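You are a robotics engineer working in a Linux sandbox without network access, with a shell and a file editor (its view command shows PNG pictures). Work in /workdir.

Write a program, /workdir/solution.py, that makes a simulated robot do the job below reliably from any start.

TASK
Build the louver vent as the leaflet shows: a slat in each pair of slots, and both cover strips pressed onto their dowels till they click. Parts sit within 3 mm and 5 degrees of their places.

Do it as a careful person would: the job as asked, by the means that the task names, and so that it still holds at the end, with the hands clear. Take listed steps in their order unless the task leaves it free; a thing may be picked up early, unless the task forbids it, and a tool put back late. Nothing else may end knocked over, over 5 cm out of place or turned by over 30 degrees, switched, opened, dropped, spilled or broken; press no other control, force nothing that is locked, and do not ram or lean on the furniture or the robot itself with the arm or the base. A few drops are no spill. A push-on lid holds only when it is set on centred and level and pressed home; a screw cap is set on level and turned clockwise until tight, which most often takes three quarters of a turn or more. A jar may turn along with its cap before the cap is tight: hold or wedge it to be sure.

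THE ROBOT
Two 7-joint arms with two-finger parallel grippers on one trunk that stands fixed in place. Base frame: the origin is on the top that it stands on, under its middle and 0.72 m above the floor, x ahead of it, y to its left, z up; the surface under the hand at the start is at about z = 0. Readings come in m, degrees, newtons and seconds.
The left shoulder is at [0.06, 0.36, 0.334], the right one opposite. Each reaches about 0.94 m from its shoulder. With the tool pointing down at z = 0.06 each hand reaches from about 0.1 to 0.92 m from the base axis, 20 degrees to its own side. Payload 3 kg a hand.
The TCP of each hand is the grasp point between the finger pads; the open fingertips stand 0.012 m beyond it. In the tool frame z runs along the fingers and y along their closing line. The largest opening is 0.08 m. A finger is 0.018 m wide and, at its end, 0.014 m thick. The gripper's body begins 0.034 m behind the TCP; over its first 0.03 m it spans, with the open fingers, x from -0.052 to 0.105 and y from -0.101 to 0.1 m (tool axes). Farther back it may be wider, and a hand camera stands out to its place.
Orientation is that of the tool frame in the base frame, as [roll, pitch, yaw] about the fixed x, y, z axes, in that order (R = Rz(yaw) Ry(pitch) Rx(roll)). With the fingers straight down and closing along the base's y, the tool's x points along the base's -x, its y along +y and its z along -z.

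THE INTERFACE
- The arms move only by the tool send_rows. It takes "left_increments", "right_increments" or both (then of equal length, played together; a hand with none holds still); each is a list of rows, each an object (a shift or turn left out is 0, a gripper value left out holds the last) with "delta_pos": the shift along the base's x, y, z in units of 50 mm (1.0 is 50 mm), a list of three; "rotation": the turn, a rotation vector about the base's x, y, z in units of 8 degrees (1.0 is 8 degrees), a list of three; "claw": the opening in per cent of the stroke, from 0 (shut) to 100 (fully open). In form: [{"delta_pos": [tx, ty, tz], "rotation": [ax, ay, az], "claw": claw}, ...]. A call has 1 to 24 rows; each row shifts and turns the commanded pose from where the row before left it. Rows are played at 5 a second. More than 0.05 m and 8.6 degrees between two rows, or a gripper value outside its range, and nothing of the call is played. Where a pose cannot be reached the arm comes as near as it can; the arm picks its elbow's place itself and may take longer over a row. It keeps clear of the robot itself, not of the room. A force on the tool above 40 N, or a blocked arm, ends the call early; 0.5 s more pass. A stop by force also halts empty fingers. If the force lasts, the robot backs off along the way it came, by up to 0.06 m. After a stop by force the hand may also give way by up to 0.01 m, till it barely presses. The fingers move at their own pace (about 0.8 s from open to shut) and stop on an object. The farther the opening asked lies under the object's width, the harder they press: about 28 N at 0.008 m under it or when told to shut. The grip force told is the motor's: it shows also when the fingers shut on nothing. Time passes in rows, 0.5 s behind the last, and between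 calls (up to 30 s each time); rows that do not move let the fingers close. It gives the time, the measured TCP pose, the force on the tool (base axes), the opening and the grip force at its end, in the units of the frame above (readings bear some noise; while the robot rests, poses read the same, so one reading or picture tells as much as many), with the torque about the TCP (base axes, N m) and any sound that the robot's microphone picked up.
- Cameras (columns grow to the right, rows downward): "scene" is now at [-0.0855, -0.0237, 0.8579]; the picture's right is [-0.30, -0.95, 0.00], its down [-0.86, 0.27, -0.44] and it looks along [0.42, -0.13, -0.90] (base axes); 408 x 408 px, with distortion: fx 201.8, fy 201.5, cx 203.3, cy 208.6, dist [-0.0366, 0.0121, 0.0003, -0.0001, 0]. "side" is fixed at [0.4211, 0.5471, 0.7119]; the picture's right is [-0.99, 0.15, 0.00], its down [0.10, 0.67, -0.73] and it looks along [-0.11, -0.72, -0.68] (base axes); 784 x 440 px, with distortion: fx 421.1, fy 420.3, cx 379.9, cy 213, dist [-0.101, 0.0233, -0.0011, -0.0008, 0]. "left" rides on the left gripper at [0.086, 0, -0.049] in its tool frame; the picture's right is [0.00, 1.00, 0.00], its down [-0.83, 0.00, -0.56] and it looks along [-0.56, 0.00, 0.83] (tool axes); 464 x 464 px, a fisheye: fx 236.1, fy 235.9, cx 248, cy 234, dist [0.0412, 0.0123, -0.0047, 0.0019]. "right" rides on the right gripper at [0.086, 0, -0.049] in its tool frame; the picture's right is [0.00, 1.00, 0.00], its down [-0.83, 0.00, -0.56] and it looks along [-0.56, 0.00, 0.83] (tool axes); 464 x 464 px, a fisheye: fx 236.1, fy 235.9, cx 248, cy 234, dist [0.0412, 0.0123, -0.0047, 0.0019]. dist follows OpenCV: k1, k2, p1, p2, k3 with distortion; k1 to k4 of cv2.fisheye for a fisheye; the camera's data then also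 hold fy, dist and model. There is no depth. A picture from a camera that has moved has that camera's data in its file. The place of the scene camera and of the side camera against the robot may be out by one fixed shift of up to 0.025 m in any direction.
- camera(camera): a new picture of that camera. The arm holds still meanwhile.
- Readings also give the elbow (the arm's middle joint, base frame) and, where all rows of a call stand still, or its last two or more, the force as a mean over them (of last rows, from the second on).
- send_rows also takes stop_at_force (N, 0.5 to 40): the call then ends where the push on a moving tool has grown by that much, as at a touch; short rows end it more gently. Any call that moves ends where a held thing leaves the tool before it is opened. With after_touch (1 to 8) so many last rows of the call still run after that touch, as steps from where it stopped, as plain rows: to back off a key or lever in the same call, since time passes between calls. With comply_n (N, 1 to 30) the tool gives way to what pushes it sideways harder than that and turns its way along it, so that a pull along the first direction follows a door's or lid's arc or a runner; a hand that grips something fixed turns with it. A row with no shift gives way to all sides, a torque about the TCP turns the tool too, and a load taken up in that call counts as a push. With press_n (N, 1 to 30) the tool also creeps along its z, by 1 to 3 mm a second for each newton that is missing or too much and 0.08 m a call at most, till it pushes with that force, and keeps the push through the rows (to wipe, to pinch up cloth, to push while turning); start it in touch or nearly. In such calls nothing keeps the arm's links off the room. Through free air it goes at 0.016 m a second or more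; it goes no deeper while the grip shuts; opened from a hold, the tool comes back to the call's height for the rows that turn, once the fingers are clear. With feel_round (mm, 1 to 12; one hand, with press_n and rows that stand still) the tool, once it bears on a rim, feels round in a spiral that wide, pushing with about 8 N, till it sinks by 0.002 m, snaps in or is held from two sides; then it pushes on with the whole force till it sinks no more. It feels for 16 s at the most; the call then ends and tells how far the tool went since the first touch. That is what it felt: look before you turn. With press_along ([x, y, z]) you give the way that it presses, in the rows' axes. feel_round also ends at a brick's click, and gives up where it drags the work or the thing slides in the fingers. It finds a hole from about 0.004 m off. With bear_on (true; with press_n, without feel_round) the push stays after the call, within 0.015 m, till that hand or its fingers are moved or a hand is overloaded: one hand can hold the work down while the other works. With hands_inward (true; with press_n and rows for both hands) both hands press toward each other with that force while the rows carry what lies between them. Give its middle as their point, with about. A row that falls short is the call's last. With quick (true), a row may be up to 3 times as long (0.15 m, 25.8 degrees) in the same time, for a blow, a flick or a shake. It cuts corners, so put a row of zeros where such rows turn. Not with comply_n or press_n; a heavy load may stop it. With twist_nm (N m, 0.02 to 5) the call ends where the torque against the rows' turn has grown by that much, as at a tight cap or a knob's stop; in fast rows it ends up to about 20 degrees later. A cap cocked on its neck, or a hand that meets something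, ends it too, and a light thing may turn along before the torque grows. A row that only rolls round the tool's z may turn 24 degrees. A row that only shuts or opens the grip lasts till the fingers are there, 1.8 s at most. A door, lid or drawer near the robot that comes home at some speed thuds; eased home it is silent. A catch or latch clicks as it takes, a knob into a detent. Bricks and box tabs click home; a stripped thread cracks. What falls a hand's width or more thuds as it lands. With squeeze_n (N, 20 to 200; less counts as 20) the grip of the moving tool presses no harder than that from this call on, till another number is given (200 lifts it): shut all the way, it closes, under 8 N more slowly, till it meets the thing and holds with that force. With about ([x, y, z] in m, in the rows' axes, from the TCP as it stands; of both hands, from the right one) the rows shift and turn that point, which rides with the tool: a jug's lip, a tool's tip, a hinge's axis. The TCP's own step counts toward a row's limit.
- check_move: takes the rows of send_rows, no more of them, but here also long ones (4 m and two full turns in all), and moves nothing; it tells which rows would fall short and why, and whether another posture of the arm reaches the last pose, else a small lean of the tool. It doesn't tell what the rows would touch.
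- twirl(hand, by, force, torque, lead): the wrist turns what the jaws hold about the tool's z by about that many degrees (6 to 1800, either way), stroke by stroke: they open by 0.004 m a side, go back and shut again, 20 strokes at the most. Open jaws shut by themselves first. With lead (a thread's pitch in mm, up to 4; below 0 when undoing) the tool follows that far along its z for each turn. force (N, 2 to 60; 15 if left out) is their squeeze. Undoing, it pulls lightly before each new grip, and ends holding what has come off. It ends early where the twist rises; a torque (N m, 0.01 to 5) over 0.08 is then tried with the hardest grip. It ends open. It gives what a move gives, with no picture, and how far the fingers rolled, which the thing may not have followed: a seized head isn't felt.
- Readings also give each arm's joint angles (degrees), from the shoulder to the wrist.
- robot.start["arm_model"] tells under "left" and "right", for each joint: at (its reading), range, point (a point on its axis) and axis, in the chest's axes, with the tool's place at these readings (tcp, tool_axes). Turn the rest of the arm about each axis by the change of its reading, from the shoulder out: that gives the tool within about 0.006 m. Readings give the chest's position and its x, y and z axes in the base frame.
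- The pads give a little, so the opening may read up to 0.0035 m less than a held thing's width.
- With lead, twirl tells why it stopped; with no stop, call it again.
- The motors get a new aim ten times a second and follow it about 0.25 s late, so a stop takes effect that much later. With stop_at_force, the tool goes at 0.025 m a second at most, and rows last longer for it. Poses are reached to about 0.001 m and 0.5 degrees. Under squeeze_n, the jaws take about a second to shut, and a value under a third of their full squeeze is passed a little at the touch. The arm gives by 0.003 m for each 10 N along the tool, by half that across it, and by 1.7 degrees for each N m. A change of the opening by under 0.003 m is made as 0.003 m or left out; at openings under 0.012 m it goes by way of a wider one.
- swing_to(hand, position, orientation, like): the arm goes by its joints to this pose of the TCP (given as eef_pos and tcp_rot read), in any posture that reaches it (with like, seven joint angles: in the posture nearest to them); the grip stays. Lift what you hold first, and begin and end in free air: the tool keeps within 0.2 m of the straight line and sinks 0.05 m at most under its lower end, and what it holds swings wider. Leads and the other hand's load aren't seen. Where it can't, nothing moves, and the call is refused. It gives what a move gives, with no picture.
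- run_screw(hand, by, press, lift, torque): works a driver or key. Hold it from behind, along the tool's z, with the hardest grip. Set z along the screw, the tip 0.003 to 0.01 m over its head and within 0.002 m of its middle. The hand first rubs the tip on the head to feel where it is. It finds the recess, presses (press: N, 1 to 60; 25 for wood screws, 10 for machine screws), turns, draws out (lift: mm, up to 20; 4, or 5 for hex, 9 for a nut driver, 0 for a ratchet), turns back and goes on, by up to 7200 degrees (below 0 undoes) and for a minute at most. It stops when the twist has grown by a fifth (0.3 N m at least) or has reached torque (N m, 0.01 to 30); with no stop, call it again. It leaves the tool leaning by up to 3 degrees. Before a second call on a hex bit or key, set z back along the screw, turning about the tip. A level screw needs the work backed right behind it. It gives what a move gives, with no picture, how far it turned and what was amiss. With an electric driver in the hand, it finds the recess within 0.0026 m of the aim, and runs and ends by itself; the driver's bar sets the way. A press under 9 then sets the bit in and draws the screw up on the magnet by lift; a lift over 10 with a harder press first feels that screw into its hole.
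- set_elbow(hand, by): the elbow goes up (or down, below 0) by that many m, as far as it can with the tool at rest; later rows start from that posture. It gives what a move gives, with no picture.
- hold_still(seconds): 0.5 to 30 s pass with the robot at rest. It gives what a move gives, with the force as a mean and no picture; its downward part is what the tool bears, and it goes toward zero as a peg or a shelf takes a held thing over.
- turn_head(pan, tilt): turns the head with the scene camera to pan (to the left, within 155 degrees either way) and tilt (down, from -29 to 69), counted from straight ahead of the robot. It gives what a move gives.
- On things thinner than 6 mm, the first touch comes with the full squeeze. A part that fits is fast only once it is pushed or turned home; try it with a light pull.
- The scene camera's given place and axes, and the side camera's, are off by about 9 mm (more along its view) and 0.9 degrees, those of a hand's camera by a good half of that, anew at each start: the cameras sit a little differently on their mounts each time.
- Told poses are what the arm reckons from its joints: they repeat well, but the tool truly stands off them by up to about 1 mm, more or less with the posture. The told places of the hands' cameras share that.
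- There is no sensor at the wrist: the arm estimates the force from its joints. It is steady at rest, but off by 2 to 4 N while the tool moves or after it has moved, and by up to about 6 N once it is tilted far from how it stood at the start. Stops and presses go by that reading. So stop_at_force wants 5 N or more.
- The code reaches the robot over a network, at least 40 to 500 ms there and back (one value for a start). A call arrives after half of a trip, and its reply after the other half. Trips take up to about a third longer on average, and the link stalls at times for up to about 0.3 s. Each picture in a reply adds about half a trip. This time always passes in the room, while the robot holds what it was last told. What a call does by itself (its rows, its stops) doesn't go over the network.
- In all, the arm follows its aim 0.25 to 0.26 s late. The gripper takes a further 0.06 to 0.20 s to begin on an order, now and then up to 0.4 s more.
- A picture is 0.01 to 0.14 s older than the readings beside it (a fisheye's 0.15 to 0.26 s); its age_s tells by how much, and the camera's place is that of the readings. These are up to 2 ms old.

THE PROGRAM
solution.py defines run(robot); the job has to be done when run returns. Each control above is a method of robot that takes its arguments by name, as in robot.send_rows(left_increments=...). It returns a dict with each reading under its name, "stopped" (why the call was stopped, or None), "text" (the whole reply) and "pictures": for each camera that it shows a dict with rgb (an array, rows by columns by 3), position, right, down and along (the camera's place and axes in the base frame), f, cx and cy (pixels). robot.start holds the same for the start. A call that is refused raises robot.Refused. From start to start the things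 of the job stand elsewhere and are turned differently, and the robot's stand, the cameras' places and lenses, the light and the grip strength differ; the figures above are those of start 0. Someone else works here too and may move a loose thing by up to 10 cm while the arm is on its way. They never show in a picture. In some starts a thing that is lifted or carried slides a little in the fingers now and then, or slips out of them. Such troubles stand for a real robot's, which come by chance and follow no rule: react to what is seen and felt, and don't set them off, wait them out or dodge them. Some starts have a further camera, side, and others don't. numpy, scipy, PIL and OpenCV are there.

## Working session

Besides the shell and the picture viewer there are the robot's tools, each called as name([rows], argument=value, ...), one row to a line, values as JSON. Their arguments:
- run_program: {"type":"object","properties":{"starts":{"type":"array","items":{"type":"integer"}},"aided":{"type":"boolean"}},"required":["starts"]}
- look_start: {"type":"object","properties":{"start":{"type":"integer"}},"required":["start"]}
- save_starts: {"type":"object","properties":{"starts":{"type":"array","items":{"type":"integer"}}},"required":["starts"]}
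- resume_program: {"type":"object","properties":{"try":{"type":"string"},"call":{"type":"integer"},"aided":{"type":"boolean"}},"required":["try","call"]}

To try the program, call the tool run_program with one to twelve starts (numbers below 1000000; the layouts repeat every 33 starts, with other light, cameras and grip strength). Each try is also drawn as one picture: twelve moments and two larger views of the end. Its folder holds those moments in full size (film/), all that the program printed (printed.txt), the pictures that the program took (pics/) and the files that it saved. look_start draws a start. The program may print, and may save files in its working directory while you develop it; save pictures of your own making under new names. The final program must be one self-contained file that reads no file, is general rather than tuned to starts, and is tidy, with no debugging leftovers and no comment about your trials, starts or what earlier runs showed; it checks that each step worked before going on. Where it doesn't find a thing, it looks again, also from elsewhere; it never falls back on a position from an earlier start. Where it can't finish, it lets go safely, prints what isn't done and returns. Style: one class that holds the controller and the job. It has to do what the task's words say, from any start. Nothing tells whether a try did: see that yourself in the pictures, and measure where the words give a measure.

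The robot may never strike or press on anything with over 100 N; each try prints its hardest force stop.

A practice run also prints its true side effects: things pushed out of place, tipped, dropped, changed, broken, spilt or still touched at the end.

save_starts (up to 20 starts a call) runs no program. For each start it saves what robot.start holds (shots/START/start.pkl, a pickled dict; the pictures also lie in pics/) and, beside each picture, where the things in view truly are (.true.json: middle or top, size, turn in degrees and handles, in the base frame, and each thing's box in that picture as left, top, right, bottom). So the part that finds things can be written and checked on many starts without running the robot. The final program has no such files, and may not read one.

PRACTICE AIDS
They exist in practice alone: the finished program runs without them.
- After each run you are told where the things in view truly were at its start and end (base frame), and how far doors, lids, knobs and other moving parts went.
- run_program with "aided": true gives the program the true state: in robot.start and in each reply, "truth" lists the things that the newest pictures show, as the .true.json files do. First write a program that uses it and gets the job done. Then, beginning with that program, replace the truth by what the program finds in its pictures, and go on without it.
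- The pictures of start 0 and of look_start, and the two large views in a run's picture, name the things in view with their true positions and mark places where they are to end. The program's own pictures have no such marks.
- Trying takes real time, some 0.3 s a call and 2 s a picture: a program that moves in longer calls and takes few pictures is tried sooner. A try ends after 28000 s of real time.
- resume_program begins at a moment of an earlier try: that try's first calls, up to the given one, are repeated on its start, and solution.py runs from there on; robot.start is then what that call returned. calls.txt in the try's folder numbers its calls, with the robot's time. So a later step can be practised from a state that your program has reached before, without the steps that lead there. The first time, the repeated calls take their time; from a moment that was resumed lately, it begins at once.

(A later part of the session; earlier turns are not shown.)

```bash
cd /workdir; cat > summ.py <<'E'
import pickle, json, glob, sys
for i in range(33):
    try: s=pickle.load(open(f'shots/{i}/start.pkl','rb'))
    except: continue
    T={}
    for f in glob.glob(f'shots/{i}/pics/*.true.json'):
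        for t in json.load(open(f))['things']:
            T[(t['name'],tuple(t['centre']))]=t
    print('==',i,list(s['pictures']),s['left_eef_pos'],s['right_eef_pos'],s['head pan, tilt'], s['chest position'], s['left_tcp_rot'])
    sl=[t for k,t in sorted(T.items()) if t['name']=='louver slat']
    print('   slats',len(sl),sl[0]['size'],sl[0]['foot_top_z'])
    for k,t in sorted(T.items()):
        if t['name']!='louver slat': print('  ',t['name'],t['centre'],t['size'],t['yaw'])
E
python3 summ.py
```

```text
== 0 ['scene', 'right', 'left', 'side'] [0.557, -0.0542, 0.3233] [0.3904, -0.4641, 0.2977] [-17.6, 64.2] [0.0001, 0.0001, 0.3341] [180.0, 0.0, -180.0]
   slats 9 [0.006, 0.155, 0.038] [0.012, 0.051]
   cover strip [0.215, -0.083, 0.006] [0.32, 0.026, 0.012] -92.0
   cover strip [0.276, -0.134, 0.006] [0.32, 0.026, 0.012] -89.0
   leaflet [0.702, -0.117, 0.133] [0.42, 0.193, 0.265] -93.0
   louver frame [0.445, -0.13, 0.023] [0.354, 0.21, 0.047] -90.0
   slat stand [0.3, -0.456, 0.012] [0.1, 0.2, 0.024] -34.0
   slat stand [0.411, 0.186, 0.012] [0.1, 0.16, 0.024] 2.0
== 1 ['scene', 'right', 'left', 'side'] [0.4832, 0.2826, 0.2634] [0.6498, -0.2349, 0.3047] [10.6, 65.3] [0.0, -0.0002, 0.3341] [-180.0, 0.0, 179.9]
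   slats 9 [0.006, 0.155, 0.038] [0.012, 0.051]
   cover strip [0.157, -0.021, 0.006] [0.32, 0.026, 0.012] -77.0
   cover strip [0.249, 0.073, 0.006] [0.32, 0.026, 0.012] -85.0
   folding rule [0.73, -0.4, 0.017] [0.235, 0.017, 0.034] -80.0
   leaflet [0.692, 0.199, 0.133] [0.42, 0.193, 0.265] -90.0
   louver frame [0.445, 0.07, 0.023] [0.354, 0.21, 0.047] -90.0
   slat stand [0.319, -0.266, 0.012] [0.1, 0.2, 0.024] -1.0
   slat stand [0.464, 0.438, 0.012] [0.1, 0.16, 0.024] 2.0
== 2 ['scene', 'right', 'left', 'side'] [0.6719, 0.1873, 0.3246] [0.5484, -0.3339, 0.2673] [-6.7, 64.2] [0.0, -0.0, 0.3338] [-180.0, 0.0, -180.0]
   slats 9 [0.006, 0.155, 0.038] [0.012, 0.051]
   cover strip [0.176, 0.014, 0.006] [0.32, 0.026, 0.012] 93.0
   cover strip [0.274, -0.044, 0.006] [0.32, 0.026, 0.012] -87.0
   folding rule [0.73, -0.5, 0.017] [0.235, 0.017, 0.034] -80.0
   leaflet [0.719, -0.001, 0.133] [0.42, 0.193, 0.265] -90.0
   slat stand [0.415, -0.376, 0.012] [0.1, 0.2, 0.024] -2.0
   slat stand [0.543, 0.326, 0.012] [0.1, 0.16, 0.024] -27.0
   spring clamp [0.751, 0.436, 0.012] [0.152, 0.043, 0.023] -98.0
== 3 ['scene', 'right', 'left', 'side'] [0.5985, 0.2493, 0.3205] [0.6119, -0.2702, 0.2936] [5.9, 63.8] [0.0001, 0.0, 0.334] [179.9, -0.1, 179.9]
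   slats 9 [0.006, 0.155, 0.038] [0.012, 0.051]
   cover strip [0.141, 0.124, 0.006] [0.32, 0.026, 0.012] -92.0
   cover strip [0.264, 0.09, 0.006] [0.32, 0.026, 0.012] -81.0
   folding rule [0.73, -0.4, 0.017] [0.235, 0.017, 0.034] -80.0
   leaflet [0.696, 0.084, 0.133] [0.42, 0.193, 0.265] -89.0
   louver frame [0.445, 0.07, 0.023] [0.354, 0.21, 0.047] -90.0
   slat stand [0.366, 0.414, 0.012] [0.1, 0.16, 0.024] -18.0
   slat stand [0.458, -0.293, 0.012] [0.1, 0.2, 0.024] 0.0
== 4 ['scene', 'right', 'left', 'side'] [0.6197, 0.2303, 0.295] [0.5892, -0.2576, 0.31] [1.2, 63.5] [0.0002, -0.0, 0.334] [180.0, 0.0, 180.0]
   slats 9 [0.006, 0.155, 0.038] [0.012, 0.051]
   cover strip [0.135, 0.073, 0.006] [0.32, 0.026, 0.012] 68.0
   cover strip [0.251, 0.025, 0.006] [0.32, 0.026, 0.012] -93.0
   folding rule [0.73, -0.45, 0.017] [0.235, 0.017, 0.034] -80.0
   leaflet [0.687, 0.097, 0.133] [0.42, 0.193, 0.265] -88.0
   louver frame [0.445, 0.02, 0.023] [0.354, 0.21, 0.047] -90.0
   slat stand [0.486, 0.396, 0.012] [0.1, 0.16, 0.024] 0.0
   spring clamp [0.751, 0.486, 0.012] [0.152, 0.043, 0.023] -98.0
== 5 ['scene', 'right', 'left', 'side'] [0.6048, 0.2376, 0.3297] [0.6184, -0.3013, 0.3489] [4.7, 62.1] [0.0, 0.0, 0.3339] [-179.9, 0.0, -180.0]
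   slats 9 [0.006, 0.155, 0.038] [0.012, 0.051]
   cover strip [0.133, 0.105, 0.006] [0.32, 0.026, 0.012] -87.0
   cover strip [0.236, -0.076, 0.006] [0.32, 0.026, 0.012] -104.0
   folding rule [0.73, -0.4, 0.017] [0.235, 0.017, 0.034] -80.0
   leaflet [0.706, -0.041, 0.133] [0.42, 0.193, 0.265] -85.0
   louver frame [0.445, 0.07, 0.023] [0.354, 0.21, 0.047] -90.0
   slat stand [0.411, -0.258, 0.012] [0.1, 0.2, 0.024] -9.0
   slat stand [0.479, 0.385, 0.012] [0.1, 0.16, 0.024] -23.0
== 6 ['scene', 'right', 'left', 'side'] [0.5522, 0.0931, 0.3396] [0.4977, -0.3738, 0.3398] [-5.3, 63.8] [-0.0001, 0.0002, 0.3339] [-180.0, 0.0, -180.0]
   slats 9 [0.006, 0.155, 0.038] [0.012, 0.051]
   cover strip [0.15, 0.097, 0.006] [0.32, 0.026, 0.012] 76.0
   cover strip [0.242, -0.147, 0.006] [0.32, 0.026, 0.012] -93.0
   folding rule [0.73, -0.5, 0.017] [0.235, 0.017, 0.034] -80.0
   leaflet [0.723, -0.118, 0.133] [0.42, 0.193, 0.265] -91.0
   louver frame [0.445, -0.03, 0.023] [0.354, 0.21, 0.047] -90.0
   slat stand [0.441, -0.406, 0.012] [0.1, 0.2, 0.024] -26.0
   slat stand [0.485, 0.332, 0.012] [0.1, 0.16, 0.024] -27.0
== 7 ['scene', 'right', 'left', 'side'] [0.4441, 0.3376, 0.3291] [0.6084, -0.1832, 0.3327] [7.9, 67.3] [0.0, 0.0001, 0.3339] [180.0, -0.1, 180.0]
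   slats 9 [0.006, 0.155, 0.038] [0.012, 0.051]
   cover strip [0.174, -0.114, 0.006] [0.32, 0.026, 0.012] -129.0
   cover strip [0.274, 0.405, 0.006] [0.32, 0.026, 0.012] 89.0
   folding rule [0.73, -0.4, 0.017] [0.235, 0.017, 0.034] -80.0
   leaflet [0.694, 0.026, 0.133] [0.42, 0.193, 0.265] -88.0
   louver frame [0.445, 0.07, 0.023] [0.354, 0.21, 0.047] -90.0
   slat stand [0.416, 0.433, 0.012] [0.1, 0.16, 0.024] -14.0
   slat stand [0.464, -0.298, 0.012] [0.1, 0.2, 0.024] -1.0
== 8 ['scene', 'right', 'left', 'side'] [0.5321, 0.0357, 0.2592] [0.4991, -0.4326, 0.2556] [-8.6, 64.2] [0.0001, 0.0001, 0.3342] [180.0, 0.0, -179.9]
   slats 9 [0.006, 0.155, 0.038] [0.012, 0.051]
   cover strip [0.148, -0.006, 0.006] [0.32, 0.026, 0.012] -107.0
   cover strip [0.261, -0.099, 0.006] [0.32, 0.026, 0.012] -89.0
   folding rule [0.73, -0.55, 0.017] [0.235, 0.017, 0.034] -80.0
   leaflet [0.697, -0.085, 0.133] [0.42, 0.193, 0.265] -87.0
   louver frame [0.445, -0.08, 0.023] [0.354, 0.21, 0.047] -90.0
   slat stand [0.331, -0.425, 0.012] [0.1, 0.2, 0.024] -21.0
   slat stand [0.482, 0.275, 0.012] [0.1, 0.16, 0.024] -37.0
== 9 ['scene', 'right', 'left', 'side'] [0.5556, -0.0606, 0.3193] [0.3025, -0.4531, 0.3241] [-15.9, 65.2] [0.0002, -0.0002, 0.3339] [179.9, -0.1, -180.0]
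   slats 9 [0.006, 0.155, 0.038] [0.012, 0.051]
   cover strip [0.113, -0.142, 0.006] [0.32, 0.026, 0.012] 96.0
   cover strip [0.265, -0.199, 0.006] [0.32, 0.026, 0.012] -95.0
   leaflet [0.714, -0.11, 0.133] [0.42, 0.193, 0.265] -92.0
   louver frame [0.445, -0.13, 0.023] [0.354, 0.21, 0.047] -90.0
   slat stand [0.364, -0.508, 0.012] [0.1, 0.2, 0.024] 15.0
== 10 ['scene', 'right', 'left', 'side'] [0.5336, 0.0167, 0.2853] [0.3923, -0.3637, 0.3538] [-16.8, 63.6] [-0.0001, -0.0, 0.3339] [180.0, 0.0, -180.0]
   slats 9 [0.006, 0.155, 0.038] [0.012, 0.051]
   cover strip [0.112, -0.136, 0.006] [0.32, 0.026, 0.012] -77.0
   cover strip [0.223, -0.091, 0.006] [0.32, 0.026, 0.012] -86.0
   leaflet [0.651, -0.129, 0.133] [0.42, 0.193, 0.265] -94.0
   louver frame [0.395, -0.13, 0.023] [0.354, 0.21, 0.047] -90.0
   slat stand [0.462, 0.194, 0.012] [0.1, 0.16, 0.024] 16.0
   slat stand [0.472, -0.508, 0.012] [0.1, 0.2, 0.024] -25.0
== 11 ['scene', 'right', 'left', 'side'] [0.5843, 0.111, 0.3425] [0.475, -0.3556, 0.2558] [-4.4, 62.4] [-0.0, -0.0001, 0.3341] [-180.0, 0.1, -180.0]
   slats 9 [0.006, 0.155, 0.038] [0.012, 0.051]
   cover strip [0.131, -0.144, 0.006] [0.32, 0.026, 0.012] 101.0
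   cover strip [0.257, 0.154, 0.006] [0.32, 0.026, 0.012] -86.0
   folding rule [0.73, -0.5, 0.017] [0.235, 0.017, 0.034] -80.0
   leaflet [0.689, 0.034, 0.133] [0.42, 0.193, 0.265] -87.0
   louver frame [0.445, -0.03, 0.023] [0.354, 0.21, 0.047] -90.0
   slat stand [0.388, -0.394, 0.012] [0.1, 0.2, 0.024] 30.0
   slat stand [0.445, 0.355, 0.012] [0.1, 0.16, 0.024] 4.0
== 12 ['scene', 'right', 'left', 'side'] [0.6103, 0.2743, 0.2937] [0.5267, -0.242, 0.3022] [0.4, 64.8] [0.0001, 0.0, 0.334] [-180.0, 0.0, -179.9]
   slats 9 [0.006, 0.155, 0.038] [0.012, 0.051]
   cover strip [0.127, 0.045, 0.006] [0.32, 0.026, 0.012] 73.0
   cover strip [0.225, -0.001, 0.006] [0.32, 0.026, 0.012] -90.0
   folding rule [0.68, -0.45, 0.017] [0.235, 0.017, 0.034] -80.0
   leaflet [0.668, -0.014, 0.133] [0.42, 0.193, 0.265] -89.0
   slat stand [0.454, -0.327, 0.012] [0.1, 0.2, 0.024] 33.0
   slat stand [0.509, 0.37, 0.012] [0.1, 0.16, 0.024] 33.0
   spring clamp [0.701, 0.486, 0.012] [0.152, 0.043, 0.023] -98.0
== 13 ['scene', 'right', 'left', 'side'] [0.5337, 0.1823, 0.2946] [0.5879, -0.2761, 0.3113] [-1.9, 63.8] [0.0, -0.0, 0.334] [180.0, 0.1, 180.0]
   slats 9 [0.006, 0.155, 0.038] [0.012, 0.051]
   cover strip [0.102, 0.014, 0.006] [0.32, 0.026, 0.012] 96.0
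   cover strip [0.232, 0.147, 0.006] [0.32, 0.026, 0.012] -107.0
   folding rule [0.73, -0.5, 0.017] [0.235, 0.017, 0.034] -80.0
   leaflet [0.693, 0.014, 0.133] [0.42, 0.193, 0.265] -93.0
   louver frame [0.445, -0.03, 0.023] [0.354, 0.21, 0.047] -90.0
   slat stand [0.392, -0.377, 0.012] [0.1, 0.2, 0.024] 20.0
   slat stand [0.414, 0.341, 0.012] [0.1, 0.16, 0.024] -33.0
== 14 ['scene', 'right', 'left', 'side'] [0.5835, -0.0259, 0.2834] [0.4395, -0.5018, 0.3413] [-9.4, 61.0] [0.0, 0.0001, 0.334] [180.0, 0.0, -180.0]
   slats 9 [0.006, 0.155, 0.038] [0.012, 0.051]
   cover strip [0.13, -0.061, 0.006] [0.32, 0.026, 0.012] 68.0
   cover strip [0.264, -0.13, 0.006] [0.32, 0.026, 0.012] -88.0
   folding rule [0.73, -0.55, 0.017] [0.235, 0.017, 0.034] -80.0
   leaflet [0.71, -0.051, 0.133] [0.42, 0.193, 0.265] -95.0
   louver frame [0.445, -0.08, 0.023] [0.354, 0.21, 0.047] -90.0
   slat stand [0.374, -0.46, 0.012] [0.1, 0.2, 0.024] -22.0
== 15 ['scene', 'right', 'left', 'side'] [0.6315, 0.1751, 0.3533] [0.4955, -0.3062, 0.3493] [3.5, 66.5] [0.0, 0.0002, 0.3339] [-180.0, 0.0, 180.0]
   slats 9 [0.006, 0.155, 0.038] [0.012, 0.051]
   cover strip [0.126, 0.116, 0.006] [0.32, 0.026, 0.012] 106.0
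   cover strip [0.221, 0.047, 0.006] [0.32, 0.026, 0.012] -89.0
   folding rule [0.68, -0.45, 0.017] [0.235, 0.017, 0.034] -80.0
   leaflet [0.635, 0.065, 0.133] [0.42, 0.193, 0.265] -90.0
   louver frame [0.395, 0.02, 0.023] [0.354, 0.21, 0.047] -90.0
   slat stand [0.451, -0.341, 0.012] [0.1, 0.2, 0.024] 23.0
== 16 ['scene', 'right', 'left', 'side'] [0.5478, 0.0942, 0.2686] [0.5442, -0.4016, 0.3461] [-9.1, 64.1] [0.0002, 0.0001, 0.3342] [-180.0, 0.0, -180.0]
   slats 9 [0.006, 0.155, 0.038] [0.012, 0.051]
   cover strip [0.079, -0.085, 0.006] [0.32, 0.026, 0.012] 87.0
   cover strip [0.234, -0.216, 0.006] [0.32, 0.026, 0.012] 81.0
   folding rule [0.73, -0.55, 0.017] [0.235, 0.017, 0.034] -80.0
   leaflet [0.704, -0.074, 0.133] [0.42, 0.193, 0.265] -93.0
   louver frame [0.445, -0.08, 0.023] [0.354, 0.21, 0.047] -90.0
   slat stand [0.333, 0.268, 0.012] [0.1, 0.16, 0.024] 0.0
   slat stand [0.514, -0.441, 0.012] [0.1, 0.2, 0.024] 26.0
== 17 ['scene', 'right', 'left', 'side'] [0.6796, 0.0726, 0.2573] [0.5451, -0.358, 0.2523] [-2.1, 63.4] [-0.0, -0.0001, 0.3339] [180.0, 0.0, 180.0]
   slats 9 [0.006, 0.155, 0.038] [0.012, 0.051]
   cover strip [0.193, 0.165, 0.006] [0.32, 0.026, 0.012] -89.0
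   cover strip [0.224, -0.179, 0.006] [0.32, 0.026, 0.012] -89.0
   folding rule [0.73, -0.5, 0.017] [0.235, 0.017, 0.034] -80.0
   leaflet [0.703, -0.111, 0.133] [0.42, 0.193, 0.265] -94.0
   louver frame [0.445, -0.03, 0.023] [0.354, 0.21, 0.047] -90.0
   slat stand [0.457, -0.408, 0.012] [0.1, 0.2, 0.024] 0.0
   spring clamp [0.751, 0.436, 0.012] [0.152, 0.043, 0.023] -98.0
== 18 ['scene', 'right', 'left', 'side'] [0.6055, 0.0849, 0.2989] [0.4935, -0.4552, 0.2511] [-9.7, 66.5] [0.0001, 0.0, 0.334] [180.0, 0.0, -179.9]
   slats 9 [0.006, 0.155, 0.038] [0.012, 0.051]
   cover strip [0.144, 0.034, 0.006] [0.32, 0.026, 0.012] 113.0
   cover strip [0.257, -0.104, 0.006] [0.32, 0.026, 0.012] -90.0
   folding rule [0.73, -0.5, 0.017] [0.235, 0.017, 0.034] -80.0
   leaflet [0.7, -0.127, 0.133] [0.42, 0.193, 0.265] -89.0
   louver frame [0.445, -0.03, 0.023] [0.354, 0.21, 0.047] -90.0
   slat stand [0.39, -0.411, 0.012] [0.1, 0.2, 0.024] -32.0
   slat stand [0.552, 0.273, 0.012] [0.1, 0.16, 0.024] -15.0
== 19 ['scene', 'right', 'left', 'side'] [0.539, 0.1495, 0.2813] [0.5457, -0.3398, 0.3151] [-6.1, 63.5] [-0.0001, -0.0, 0.3341] [179.9, 0.0, -180.0]
   slats 9 [0.006, 0.155, 0.038] [0.012, 0.051]
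   cover strip [0.148, 0.057, 0.006] [0.32, 0.026, 0.012] 94.0
   cover strip [0.276, 0.035, 0.006] [0.32, 0.026, 0.012] 85.0
   folding rule [0.73, -0.5, 0.017] [0.235, 0.017, 0.034] -80.0
   leaflet [0.701, -0.045, 0.133] [0.42, 0.193, 0.265] -86.0
   louver frame [0.445, -0.03, 0.023] [0.354, 0.21, 0.047] -90.0
   slat stand [0.407, -0.366, 0.012] [0.1, 0.2, 0.024] -22.0
   slat stand [0.546, 0.309, 0.012] [0.1, 0.16, 0.024] 38.0
== 20 ['scene', 'right', 'left', 'side'] [0.5883, 0.1896, 0.2758] [0.4705, -0.2697, 0.3152] [5.5, 65.6] [-0.0002, 0.0001, 0.3341] [-180.0, -0.1, -180.0]
   slats 9 [0.006, 0.155, 0.038] [0.012, 0.051]
   cover strip [0.149, -0.022, 0.006] [0.32, 0.026, 0.012] 77.0
   cover strip [0.262, -0.073, 0.006] [0.32, 0.026, 0.012] 78.0
   folding rule [0.73, -0.4, 0.017] [0.235, 0.017, 0.034] -80.0
   leaflet [0.701, 0.09, 0.133] [0.42, 0.193, 0.265] -89.0
   louver frame [0.445, 0.07, 0.023] [0.354, 0.21, 0.047] -90.0
   slat stand [0.36, 0.399, 0.012] [0.1, 0.16, 0.024] -29.0
   slat stand [0.423, -0.308, 0.012] [0.1, 0.2, 0.024] 8.0
== 21 ['scene', 'right', 'left', 'side'] [0.5603, 0.1183, 0.3063] [0.5317, -0.321, 0.2823] [-3.5, 61.3] [0.0, 0.0, 0.3339] [180.0, 0.0, -180.0]
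   slats 9 [0.006, 0.155, 0.038] [0.012, 0.051]
   cover strip [0.137, 0.027, 0.006] [0.32, 0.026, 0.012] -103.0
   cover strip [0.28, -0.056, 0.006] [0.32, 0.026, 0.012] -93.0
   folding rule [0.73, -0.5, 0.017] [0.235, 0.017, 0.034] -80.0
   leaflet [0.704, -0.002, 0.133] [0.42, 0.193, 0.265] -91.0
   louver frame [0.445, -0.03, 0.023] [0.354, 0.21, 0.047] -90.0
   slat stand [0.433, -0.398, 0.012] [0.1, 0.2, 0.024] 13.0
   slat stand [0.45, 0.338, 0.012] [0.1, 0.16, 0.024] 16.0
== 22 ['scene', 'right', 'left', 'side'] [0.6182, 0.1626, 0.3466] [0.6111, -0.3028, 0.2954] [-0.9, 62.1] [0.0001, 0.0, 0.334] [180.0, 0.0, -180.0]
   slats 9 [0.006, 0.155, 0.038] [0.012, 0.051]
   cover strip [0.133, 0.004, 0.006] [0.32, 0.026, 0.012] -80.0
   cover strip [0.227, 0.022, 0.006] [0.32, 0.026, 0.012] -86.0
   folding rule [0.68, -0.45, 0.017] [0.235, 0.017, 0.034] -80.0
   leaflet [0.673, 0.057, 0.133] [0.42, 0.193, 0.265] -91.0
   louver frame [0.395, 0.02, 0.023] [0.354, 0.21, 0.047] -90.0
   slat stand [0.389, -0.348, 0.012] [0.1, 0.2, 0.024] -12.0
== 23 ['scene', 'right', 'left', 'side'] [0.546, 0.1566, 0.255] [0.5706, -0.2521, 0.3055] [-0.6, 65.5] [0.0001, -0.0001, 0.3339] [180.0, 0.0, -179.9]
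   slats 9 [0.006, 0.155, 0.038] [0.012, 0.051]
   cover strip [0.12, 0.001, 0.006] [0.32, 0.026, 0.012] -79.0
   cover strip [0.275, 0.091, 0.006] [0.32, 0.026, 0.012] -90.0
   folding rule [0.73, -0.45, 0.017] [0.235, 0.017, 0.034] -80.0
   leaflet [0.701, 0.081, 0.133] [0.42, 0.193, 0.265] -83.0
   louver frame [0.445, 0.02, 0.023] [0.354, 0.21, 0.047] -90.0
   slat stand [0.458, 0.388, 0.012] [0.1, 0.16, 0.024] 9.0
   slat stand [0.518, -0.351, 0.012] [0.1, 0.2, 0.024] -26.0
== 24 ['scene', 'right', 'left', 'side'] [0.5623, 0.1377, 0.2896] [0.5176, -0.2854, 0.3192] [-0.3, 65.8] [-0.0001, 0.0001, 0.3342] [180.0, 0.0, -179.9]
   slats 9 [0.006, 0.155, 0.038] [0.012, 0.051]
   cover strip [0.149, 0.096, 0.006] [0.32, 0.026, 0.012] -106.0
   cover strip [0.255, -0.024, 0.006] [0.32, 0.026, 0.012] -87.0
   folding rule [0.73, -0.5, 0.017] [0.235, 0.017, 0.034] -80.0
   leaflet [0.692, -0.075, 0.133] [0.42, 0.193, 0.265] -89.0
   louver frame [0.445, -0.03, 0.023] [0.354, 0.21, 0.047] -90.0
   slat stand [0.354, -0.358, 0.012] [0.1, 0.2, 0.024] 7.0
   slat stand [0.545, 0.34, 0.012] [0.1, 0.16, 0.024] -30.0
== 25 ['scene', 'right', 'left', 'side'] [0.6499, 0.1135, 0.279] [0.5327, -0.4046, 0.3201] [-6.3, 63.8] [-0.0, 0.0001, 0.3341] [180.0, 0.0, -179.9]
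   slats 9 [0.006, 0.155, 0.038] [0.012, 0.051]
   cover strip [0.158, 0.116, 0.006] [0.32, 0.026, 0.012] 71.0
   cover strip [0.259, -0.009, 0.006] [0.32, 0.026, 0.012] -89.0
   folding rule [0.73, -0.5, 0.017] [0.235, 0.017, 0.034] -80.0
   leaflet [0.716, -0.06, 0.133] [0.42, 0.193, 0.265] -88.0
   louver frame [0.445, -0.03, 0.023] [0.354, 0.21, 0.047] -90.0
   slat stand [0.328, -0.355, 0.012] [0.1, 0.2, 0.024] -6.0
   spring clamp [0.751, 0.436, 0.012] [0.152, 0.043, 0.023] -98.0
== 26 ['scene', 'right', 'left', 'side'] [0.6464, 0.174, 0.3138] [0.4776, -0.2921, 0.3139] [-5.5, 64.9] [-0.0001, -0.0001, 0.3341] [179.9, 0.0, -179.9]
   slats 9 [0.006, 0.155, 0.038] [0.012, 0.051]
   cover strip [0.163, -0.038, 0.006] [0.32, 0.026, 0.012] -97.0
   cover strip [0.271, -0.064, 0.006] [0.32, 0.026, 0.012] -95.0
   leaflet [0.692, -0.122, 0.133] [0.42, 0.193, 0.265] -95.0
   louver frame [0.445, -0.03, 0.023] [0.354, 0.21, 0.047] -90.0
   slat stand [0.319, -0.366, 0.012] [0.1, 0.2, 0.024] -23.0
   slat stand [0.437, 0.325, 0.012] [0.1, 0.16, 0.024] 6.0
   spring clamp [0.751, 0.436, 0.012] [0.152, 0.043, 0.023] -98.0
== 27 ['scene', 'right', 'left', 'side'] [0.6745, 0.1538, 0.3511] [0.4839, -0.466, 0.2732] [-5.6, 61.1] [-0.0001, 0.0002, 0.334] [-180.0, 0.0, -180.0]
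   slats 9 [0.006, 0.155, 0.038] [0.012, 0.051]
   cover strip [0.179, -0.058, 0.006] [0.32, 0.026, 0.012] -79.0
   cover strip [0.263, -0.074, 0.006] [0.32, 0.026, 0.012] -94.0
   folding rule [0.73, -0.5, 0.017] [0.235, 0.017, 0.034] -80.0
   leaflet [0.713, 0.059, 0.133] [0.42, 0.193, 0.265] -87.0
   louver frame [0.445, -0.03, 0.023] [0.354, 0.21, 0.047] -90.0
   slat stand [0.419, -0.415, 0.012] [0.1, 0.2, 0.024] -31.0
   spring clamp [0.751, 0.436, 0.012] [0.152, 0.043, 0.023] -98.0
== 28 ['scene', 'right', 'left', 'side'] [0.5627, 0.0501, 0.2701] [0.4628, -0.3756, 0.2862] [-15.2, 64.1] [-0.0002, -0.0001, 0.3341] [-180.0, 0.0, 180.0]
   slats 9 [0.006, 0.155, 0.038] [0.012, 0.051]
   cover strip [0.123, -0.194, 0.006] [0.32, 0.026, 0.012] 166.0
   cover strip [0.314, -0.194, 0.006] [0.32, 0.026, 0.012] -47.0
   leaflet [0.618, 0.09, 0.133] [0.42, 0.193, 0.265] -44.0
   louver frame [0.407, -0.06, 0.023] [0.354, 0.21, 0.047] -45.0
   slat stand [0.647, -0.338, 0.012] [0.1, 0.2, 0.024] 72.0
== 29 ['scene', 'right', 'left', 'side'] [0.4829, 0.2816, 0.2769] [0.6415, -0.2004, 0.2999] [3.9, 62.1] [0.0001, 0.0001, 0.3338] [-180.0, 0.0, 179.9]
   slats 9 [0.006, 0.155, 0.038] [0.012, 0.051]
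   cover strip [0.147, 0.039, 0.006] [0.32, 0.026, 0.012] -84.0
   cover strip [0.257, 0.182, 0.006] [0.32, 0.026, 0.012] 87.0
   folding rule [0.73, -0.4, 0.017] [0.235, 0.017, 0.034] -80.0
   leaflet [0.704, 0.143, 0.133] [0.42, 0.193, 0.265] -87.0
   louver frame [0.445, 0.07, 0.023] [0.354, 0.21, 0.047] -90.0
   slat stand [0.315, -0.292, 0.012] [0.1, 0.2, 0.024] -23.0
   slat stand [0.471, 0.393, 0.012] [0.1, 0.16, 0.024] -24.0
== 30 ['scene', 'right', 'left', 'side'] [0.6463, 0.2212, 0.2657] [0.5052, -0.3122, 0.2827] [0.5, 63.8] [0.0001, -0.0001, 0.334] [180.0, 0.0, -180.0]
   slats 9 [0.006, 0.155, 0.038] [0.012, 0.051]
   cover strip [0.119, -0.099, 0.006] [0.32, 0.026, 0.012] -99.0
   cover strip [0.242, -0.021, 0.006] [0.32, 0.026, 0.012] 94.0
   leaflet [0.686, 0.035, 0.133] [0.42, 0.193, 0.265] -89.0
   louver frame [0.445, -0.03, 0.023] [0.354, 0.21, 0.047] -90.0
   slat stand [0.466, 0.317, 0.012] [0.1, 0.16, 0.024] 17.0
   slat stand [0.56, -0.378, 0.012] [0.1, 0.2, 0.024] 35.0
   spring clamp [0.751, 0.436, 0.012] [0.152, 0.043, 0.023] -98.0
== 31 ['scene', 'right', 'left', 'side'] [0.5138, 0.1878, 0.354] [0.5028, -0.1945, 0.3152] [8.9, 64.1] [-0.0, -0.0, 0.334] [-180.0, 0.0, 180.0]
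   slats 9 [0.006, 0.155, 0.038] [0.012, 0.051]
   cover strip [0.159, 0.149, 0.006] [0.32, 0.026, 0.012] 95.0
   cover strip [0.276, -0.042, 0.006] [0.32, 0.026, 0.012] -93.0
   folding rule [0.73, -0.4, 0.017] [0.235, 0.017, 0.034] -80.0
   leaflet [0.689, 0.125, 0.133] [0.42, 0.193, 0.265] -89.0
   louver frame [0.445, 0.07, 0.023] [0.354, 0.21, 0.047] -90.0
   slat stand [0.515, -0.307, 0.012] [0.1, 0.2, 0.024] -4.0
== 32 ['scene', 'right', 'left', 'side'] [0.6483, 0.1776, 0.3316] [0.521, -0.2545, 0.2873] [-2.6, 60.6] [-0.0001, -0.0001, 0.3342] [180.0, 0.0, -180.0]
   slats 9 [0.006, 0.155, 0.038] [0.012, 0.051]
   cover strip [0.208, -0.223, 0.006] [0.32, 0.026, 0.012] 92.0
   cover strip [0.279, -0.097, 0.006] [0.32, 0.026, 0.012] -89.0
   folding rule [0.73, -0.5, 0.017] [0.235, 0.017, 0.034] -80.0
   leaflet [0.721, -0.004, 0.133] [0.42, 0.193, 0.265] -90.0
   louver frame [0.445, -0.03, 0.023] [0.354, 0.21, 0.047] -90.0
   slat stand [0.514, 0.344, 0.012] [0.1, 0.16, 0.024] -36.0
   slat stand [0.523, -0.368, 0.012] [0.1, 0.2, 0.024] -6.0
```

```bash
cd /workdir; cat > mont.py <<'E'
import sys, cv2, numpy as np
def mont(files, cols, scale=1.0):
    ims=[cv2.imread(f) for f in files]
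    h=max(i.shape[0] for i in ims); w=max(i.shape[1] for i in ims)
    rows=(len(ims)+cols-1)//cols
    M=np.zeros((rows*h,cols*w,3),np.uint8)
    for k,i in enumerate(ims):
        r,c=divmod(k,cols); M[r*h:r*h+i.shape[0],c*w:c*w+i.shape[1]]=i
        cv2.putText(M,files[k][-28:],(c*w+3,r*h+12),0,0.4,(0,255,0),1)
    if scale!=1: M=cv2.resize(M,None,fx=scale,fy=scale,interpolation=cv2.INTER_CUBIC if scale>1 else cv2.INTER_AREA)
    return M
if __name__=='__main__':
    cv2.imwrite(sys.argv[1],mont(sys.argv[4:],int(sys.argv[2]),float(sys.argv[3])))
E
mkdir -p v; python3 mont.py v/m1.png 4 1 $(for i in 0 1 2 3 4 7 9 10 16 17 28 30; do echo shots/$i/pics/000_scene.png; done); python3 mont.py v/m2.png 1 3 shots/0/pics/000_left.png
```

```text
(no output)
```

View /workdir/v/m1.png

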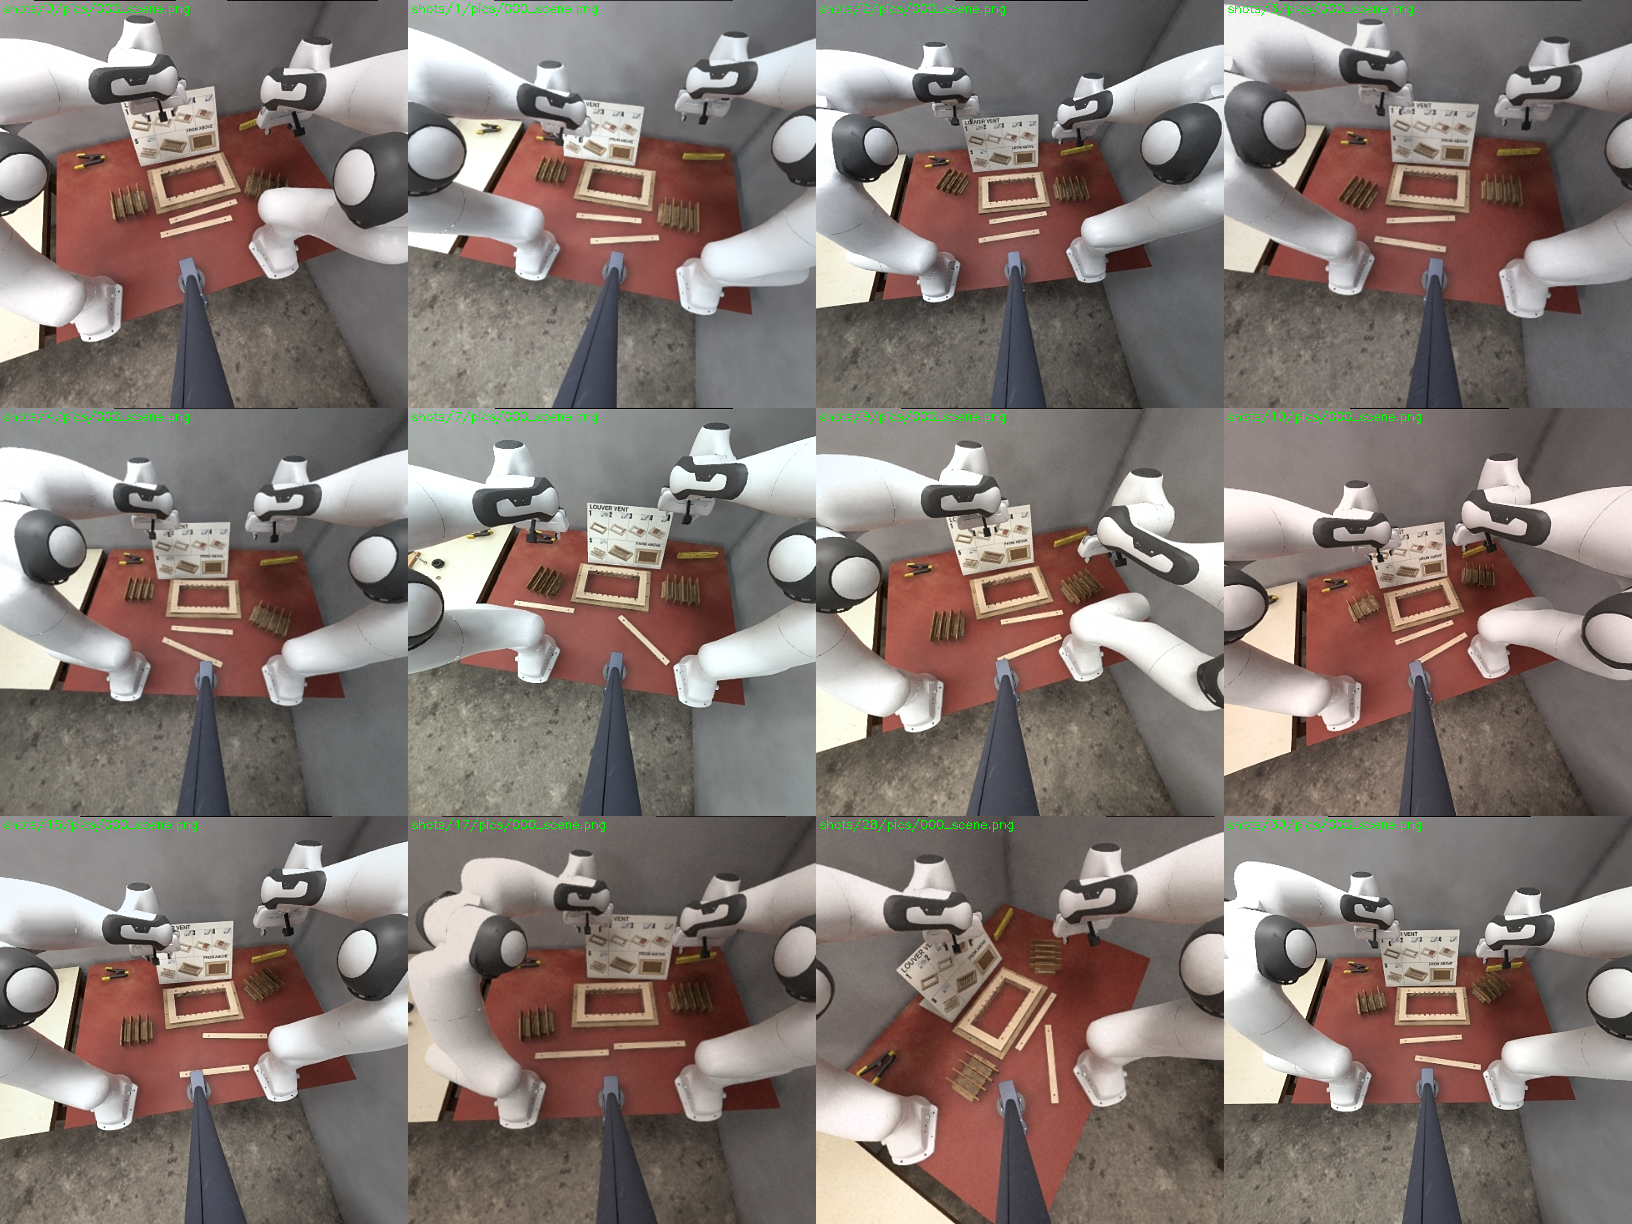

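View /workdir/v/m2.png

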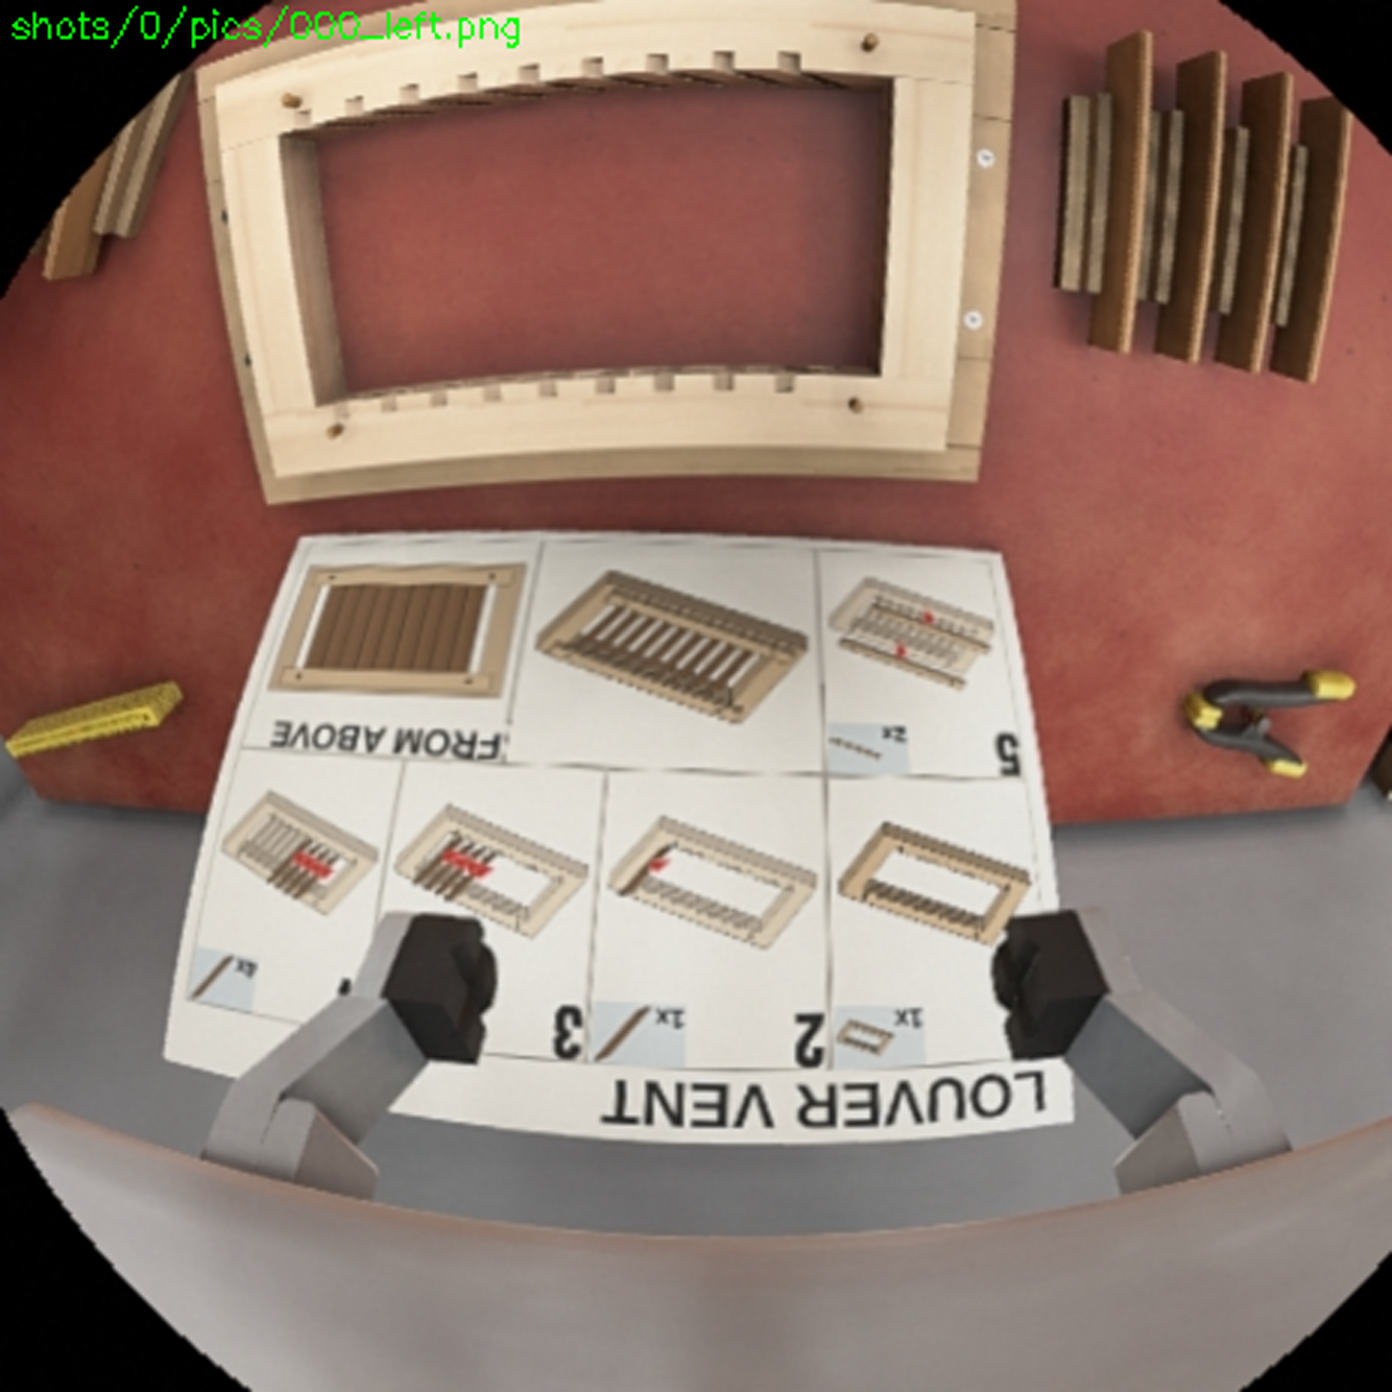

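```bash
cd /workdir; cat > base.py <<'E'
import math, pickle
import numpy as np
from scipy.spatial.transform import Rotation as Rot

def unit(v):
    v=np.asarray(v,float); return v/np.linalg.norm(v)
def rpy(a): return Rot.from_euler('xyz',a,degrees=True).as_matrix()
def rz(d): return Rot.from_euler('z',d,degrees=True).as_matrix()
def rx(d): return Rot.from_euler('x',d,degrees=True).as_matrix()
def ry(d): return Rot.from_euler('y',d,degrees=True).as_matrix()
DOWN=np.diag([-1.,1,-1])
CAM=np.array([0.086,0,-0.049])

class B:
    def __init__(s,robot):
        s.r=robot; s.last=robot.start; s.log=[]
    def pose(s,h):
        return np.array(s.last[h+'_eef_pos']), rpy(s.last[h+'_tcp_rot'])
    def rows(s,p0,R0,p1,R1,step=0.04,ang=7.,claw=None):
        d=np.asarray(p1)-p0; w=Rot.from_matrix(R1@R0.T).as_rotvec(degrees=True)
        n=max(1,int(math.ceil(max(np.linalg.norm(d)/step,np.linalg.norm(w)/ang))))
        row={'delta_pos':list(map(float,d/n/0.05)),'rotation':list(map(float,w/n/8))}
        if claw is not None: row['claw']=float(claw)
        return [dict(row) for _ in range(n)]
    def send(s,h,rows,**k):
        for i in range(0,len(rows),24):
            s.last=s.r.send_rows(**{h+'_increments':rows[i:i+24]},**k)
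            if s.last['stopped']: print('STOP',s.last['stopped']); break
        return s.last
    def move(s,h,p,R=None,step=0.04,ang=7.,claw=None,**k):
        p0,R0=s.pose(h)
        if R is None: R=R0
        s.send(h,s.rows(p0,R0,p,R,step,ang,claw),**k)
        p1,R1=s.pose(h)
        print(h,'err',np.round((p1-p)*1000,1),np.round(Rot.from_matrix(R1@R.T).as_rotvec(degrees=True),2),'F',s.last[h+'_contact_force'],'t',s.last['clock'],'q',s.last[h+'_joint angles'])
        return s.last
    def grip(s,h,mm,**k):
        s.send(h,[{'claw':mm/0.8}],**k); print('grip',s.last[h+'_opening'],s.last[h+'_grip_force'])
    def shot(s,h,tag=''):
        r=s.r.camera(camera=h)
        s.log.append(dict(tag=tag,hand=h,pic=r['pictures'][h],pos=s.last.get(h+'_eef_pos'),rot=s.last.get(h+'_tcp_rot'),truth=r.get('truth')))
        return r['pictures'][h]
    def save(s):
        pickle.dump(s.log,open('log.pkl','wb'))
    def camat(s,h,c,R):
        s.move(h,np.asarray(c)-R@CAM,R)
E
cat base.py > solution.py; cat >> solution.py <<'E'
def run(robot):
    b=B(robot)
    print(robot.start.get('truth'))
    # leaflet
    r=b.move('left',[0.50,-0.05,0.25],DOWN)
    print(r['text']); print({k:(v if k!='pictures' else list(v)) for k,v in r.items() if k!='text'})
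    R=ry(-25)@DOWN
    b.move('left',[0.58,-0.02,0.22],R); b.shot('left','leaf')
    b.move('left',[0.58,-0.20,0.22],R); b.shot('left','leaf')
    b.move('left',[0.55,-0.20,0.14],R); b.shot('left','leaf')
    b.move('left',[0.55,-0.02,0.14],R); b.shot('left','leaf')
    b.move('left',[0.47,-0.13,0.16],DOWN); b.shot('left','fr')
    b.move('left',[0.49,-0.06,0.085],DOWN); b.shot('left','fr')
    b.move('left',[0.49,-0.20,0.085],DOWN); b.shot('left','fr')
    b.move('left',[0.40,-0.20,0.085],DOWN); b.shot('left','fr')
    b.move('left',[0.40,-0.06,0.085],DOWN); b.shot('left','fr')
    b.move('left',[0.28,-0.0,0.085],DOWN); b.shot('left','strip')
    b.move('left',[0.28,-0.0,0.15],DOWN)
    b.move('left',[0.40,0.186,0.15],DOWN); b.shot('left','stand')
    b.move('left',[0.36,0.186,0.09],DOWN); b.shot('left','stand')
    b.move('left',[0.41,0.186,0.09],rz(-90)@DOWN); b.shot('left','stand')
    b.save()
E
```

```text
(no output)
```

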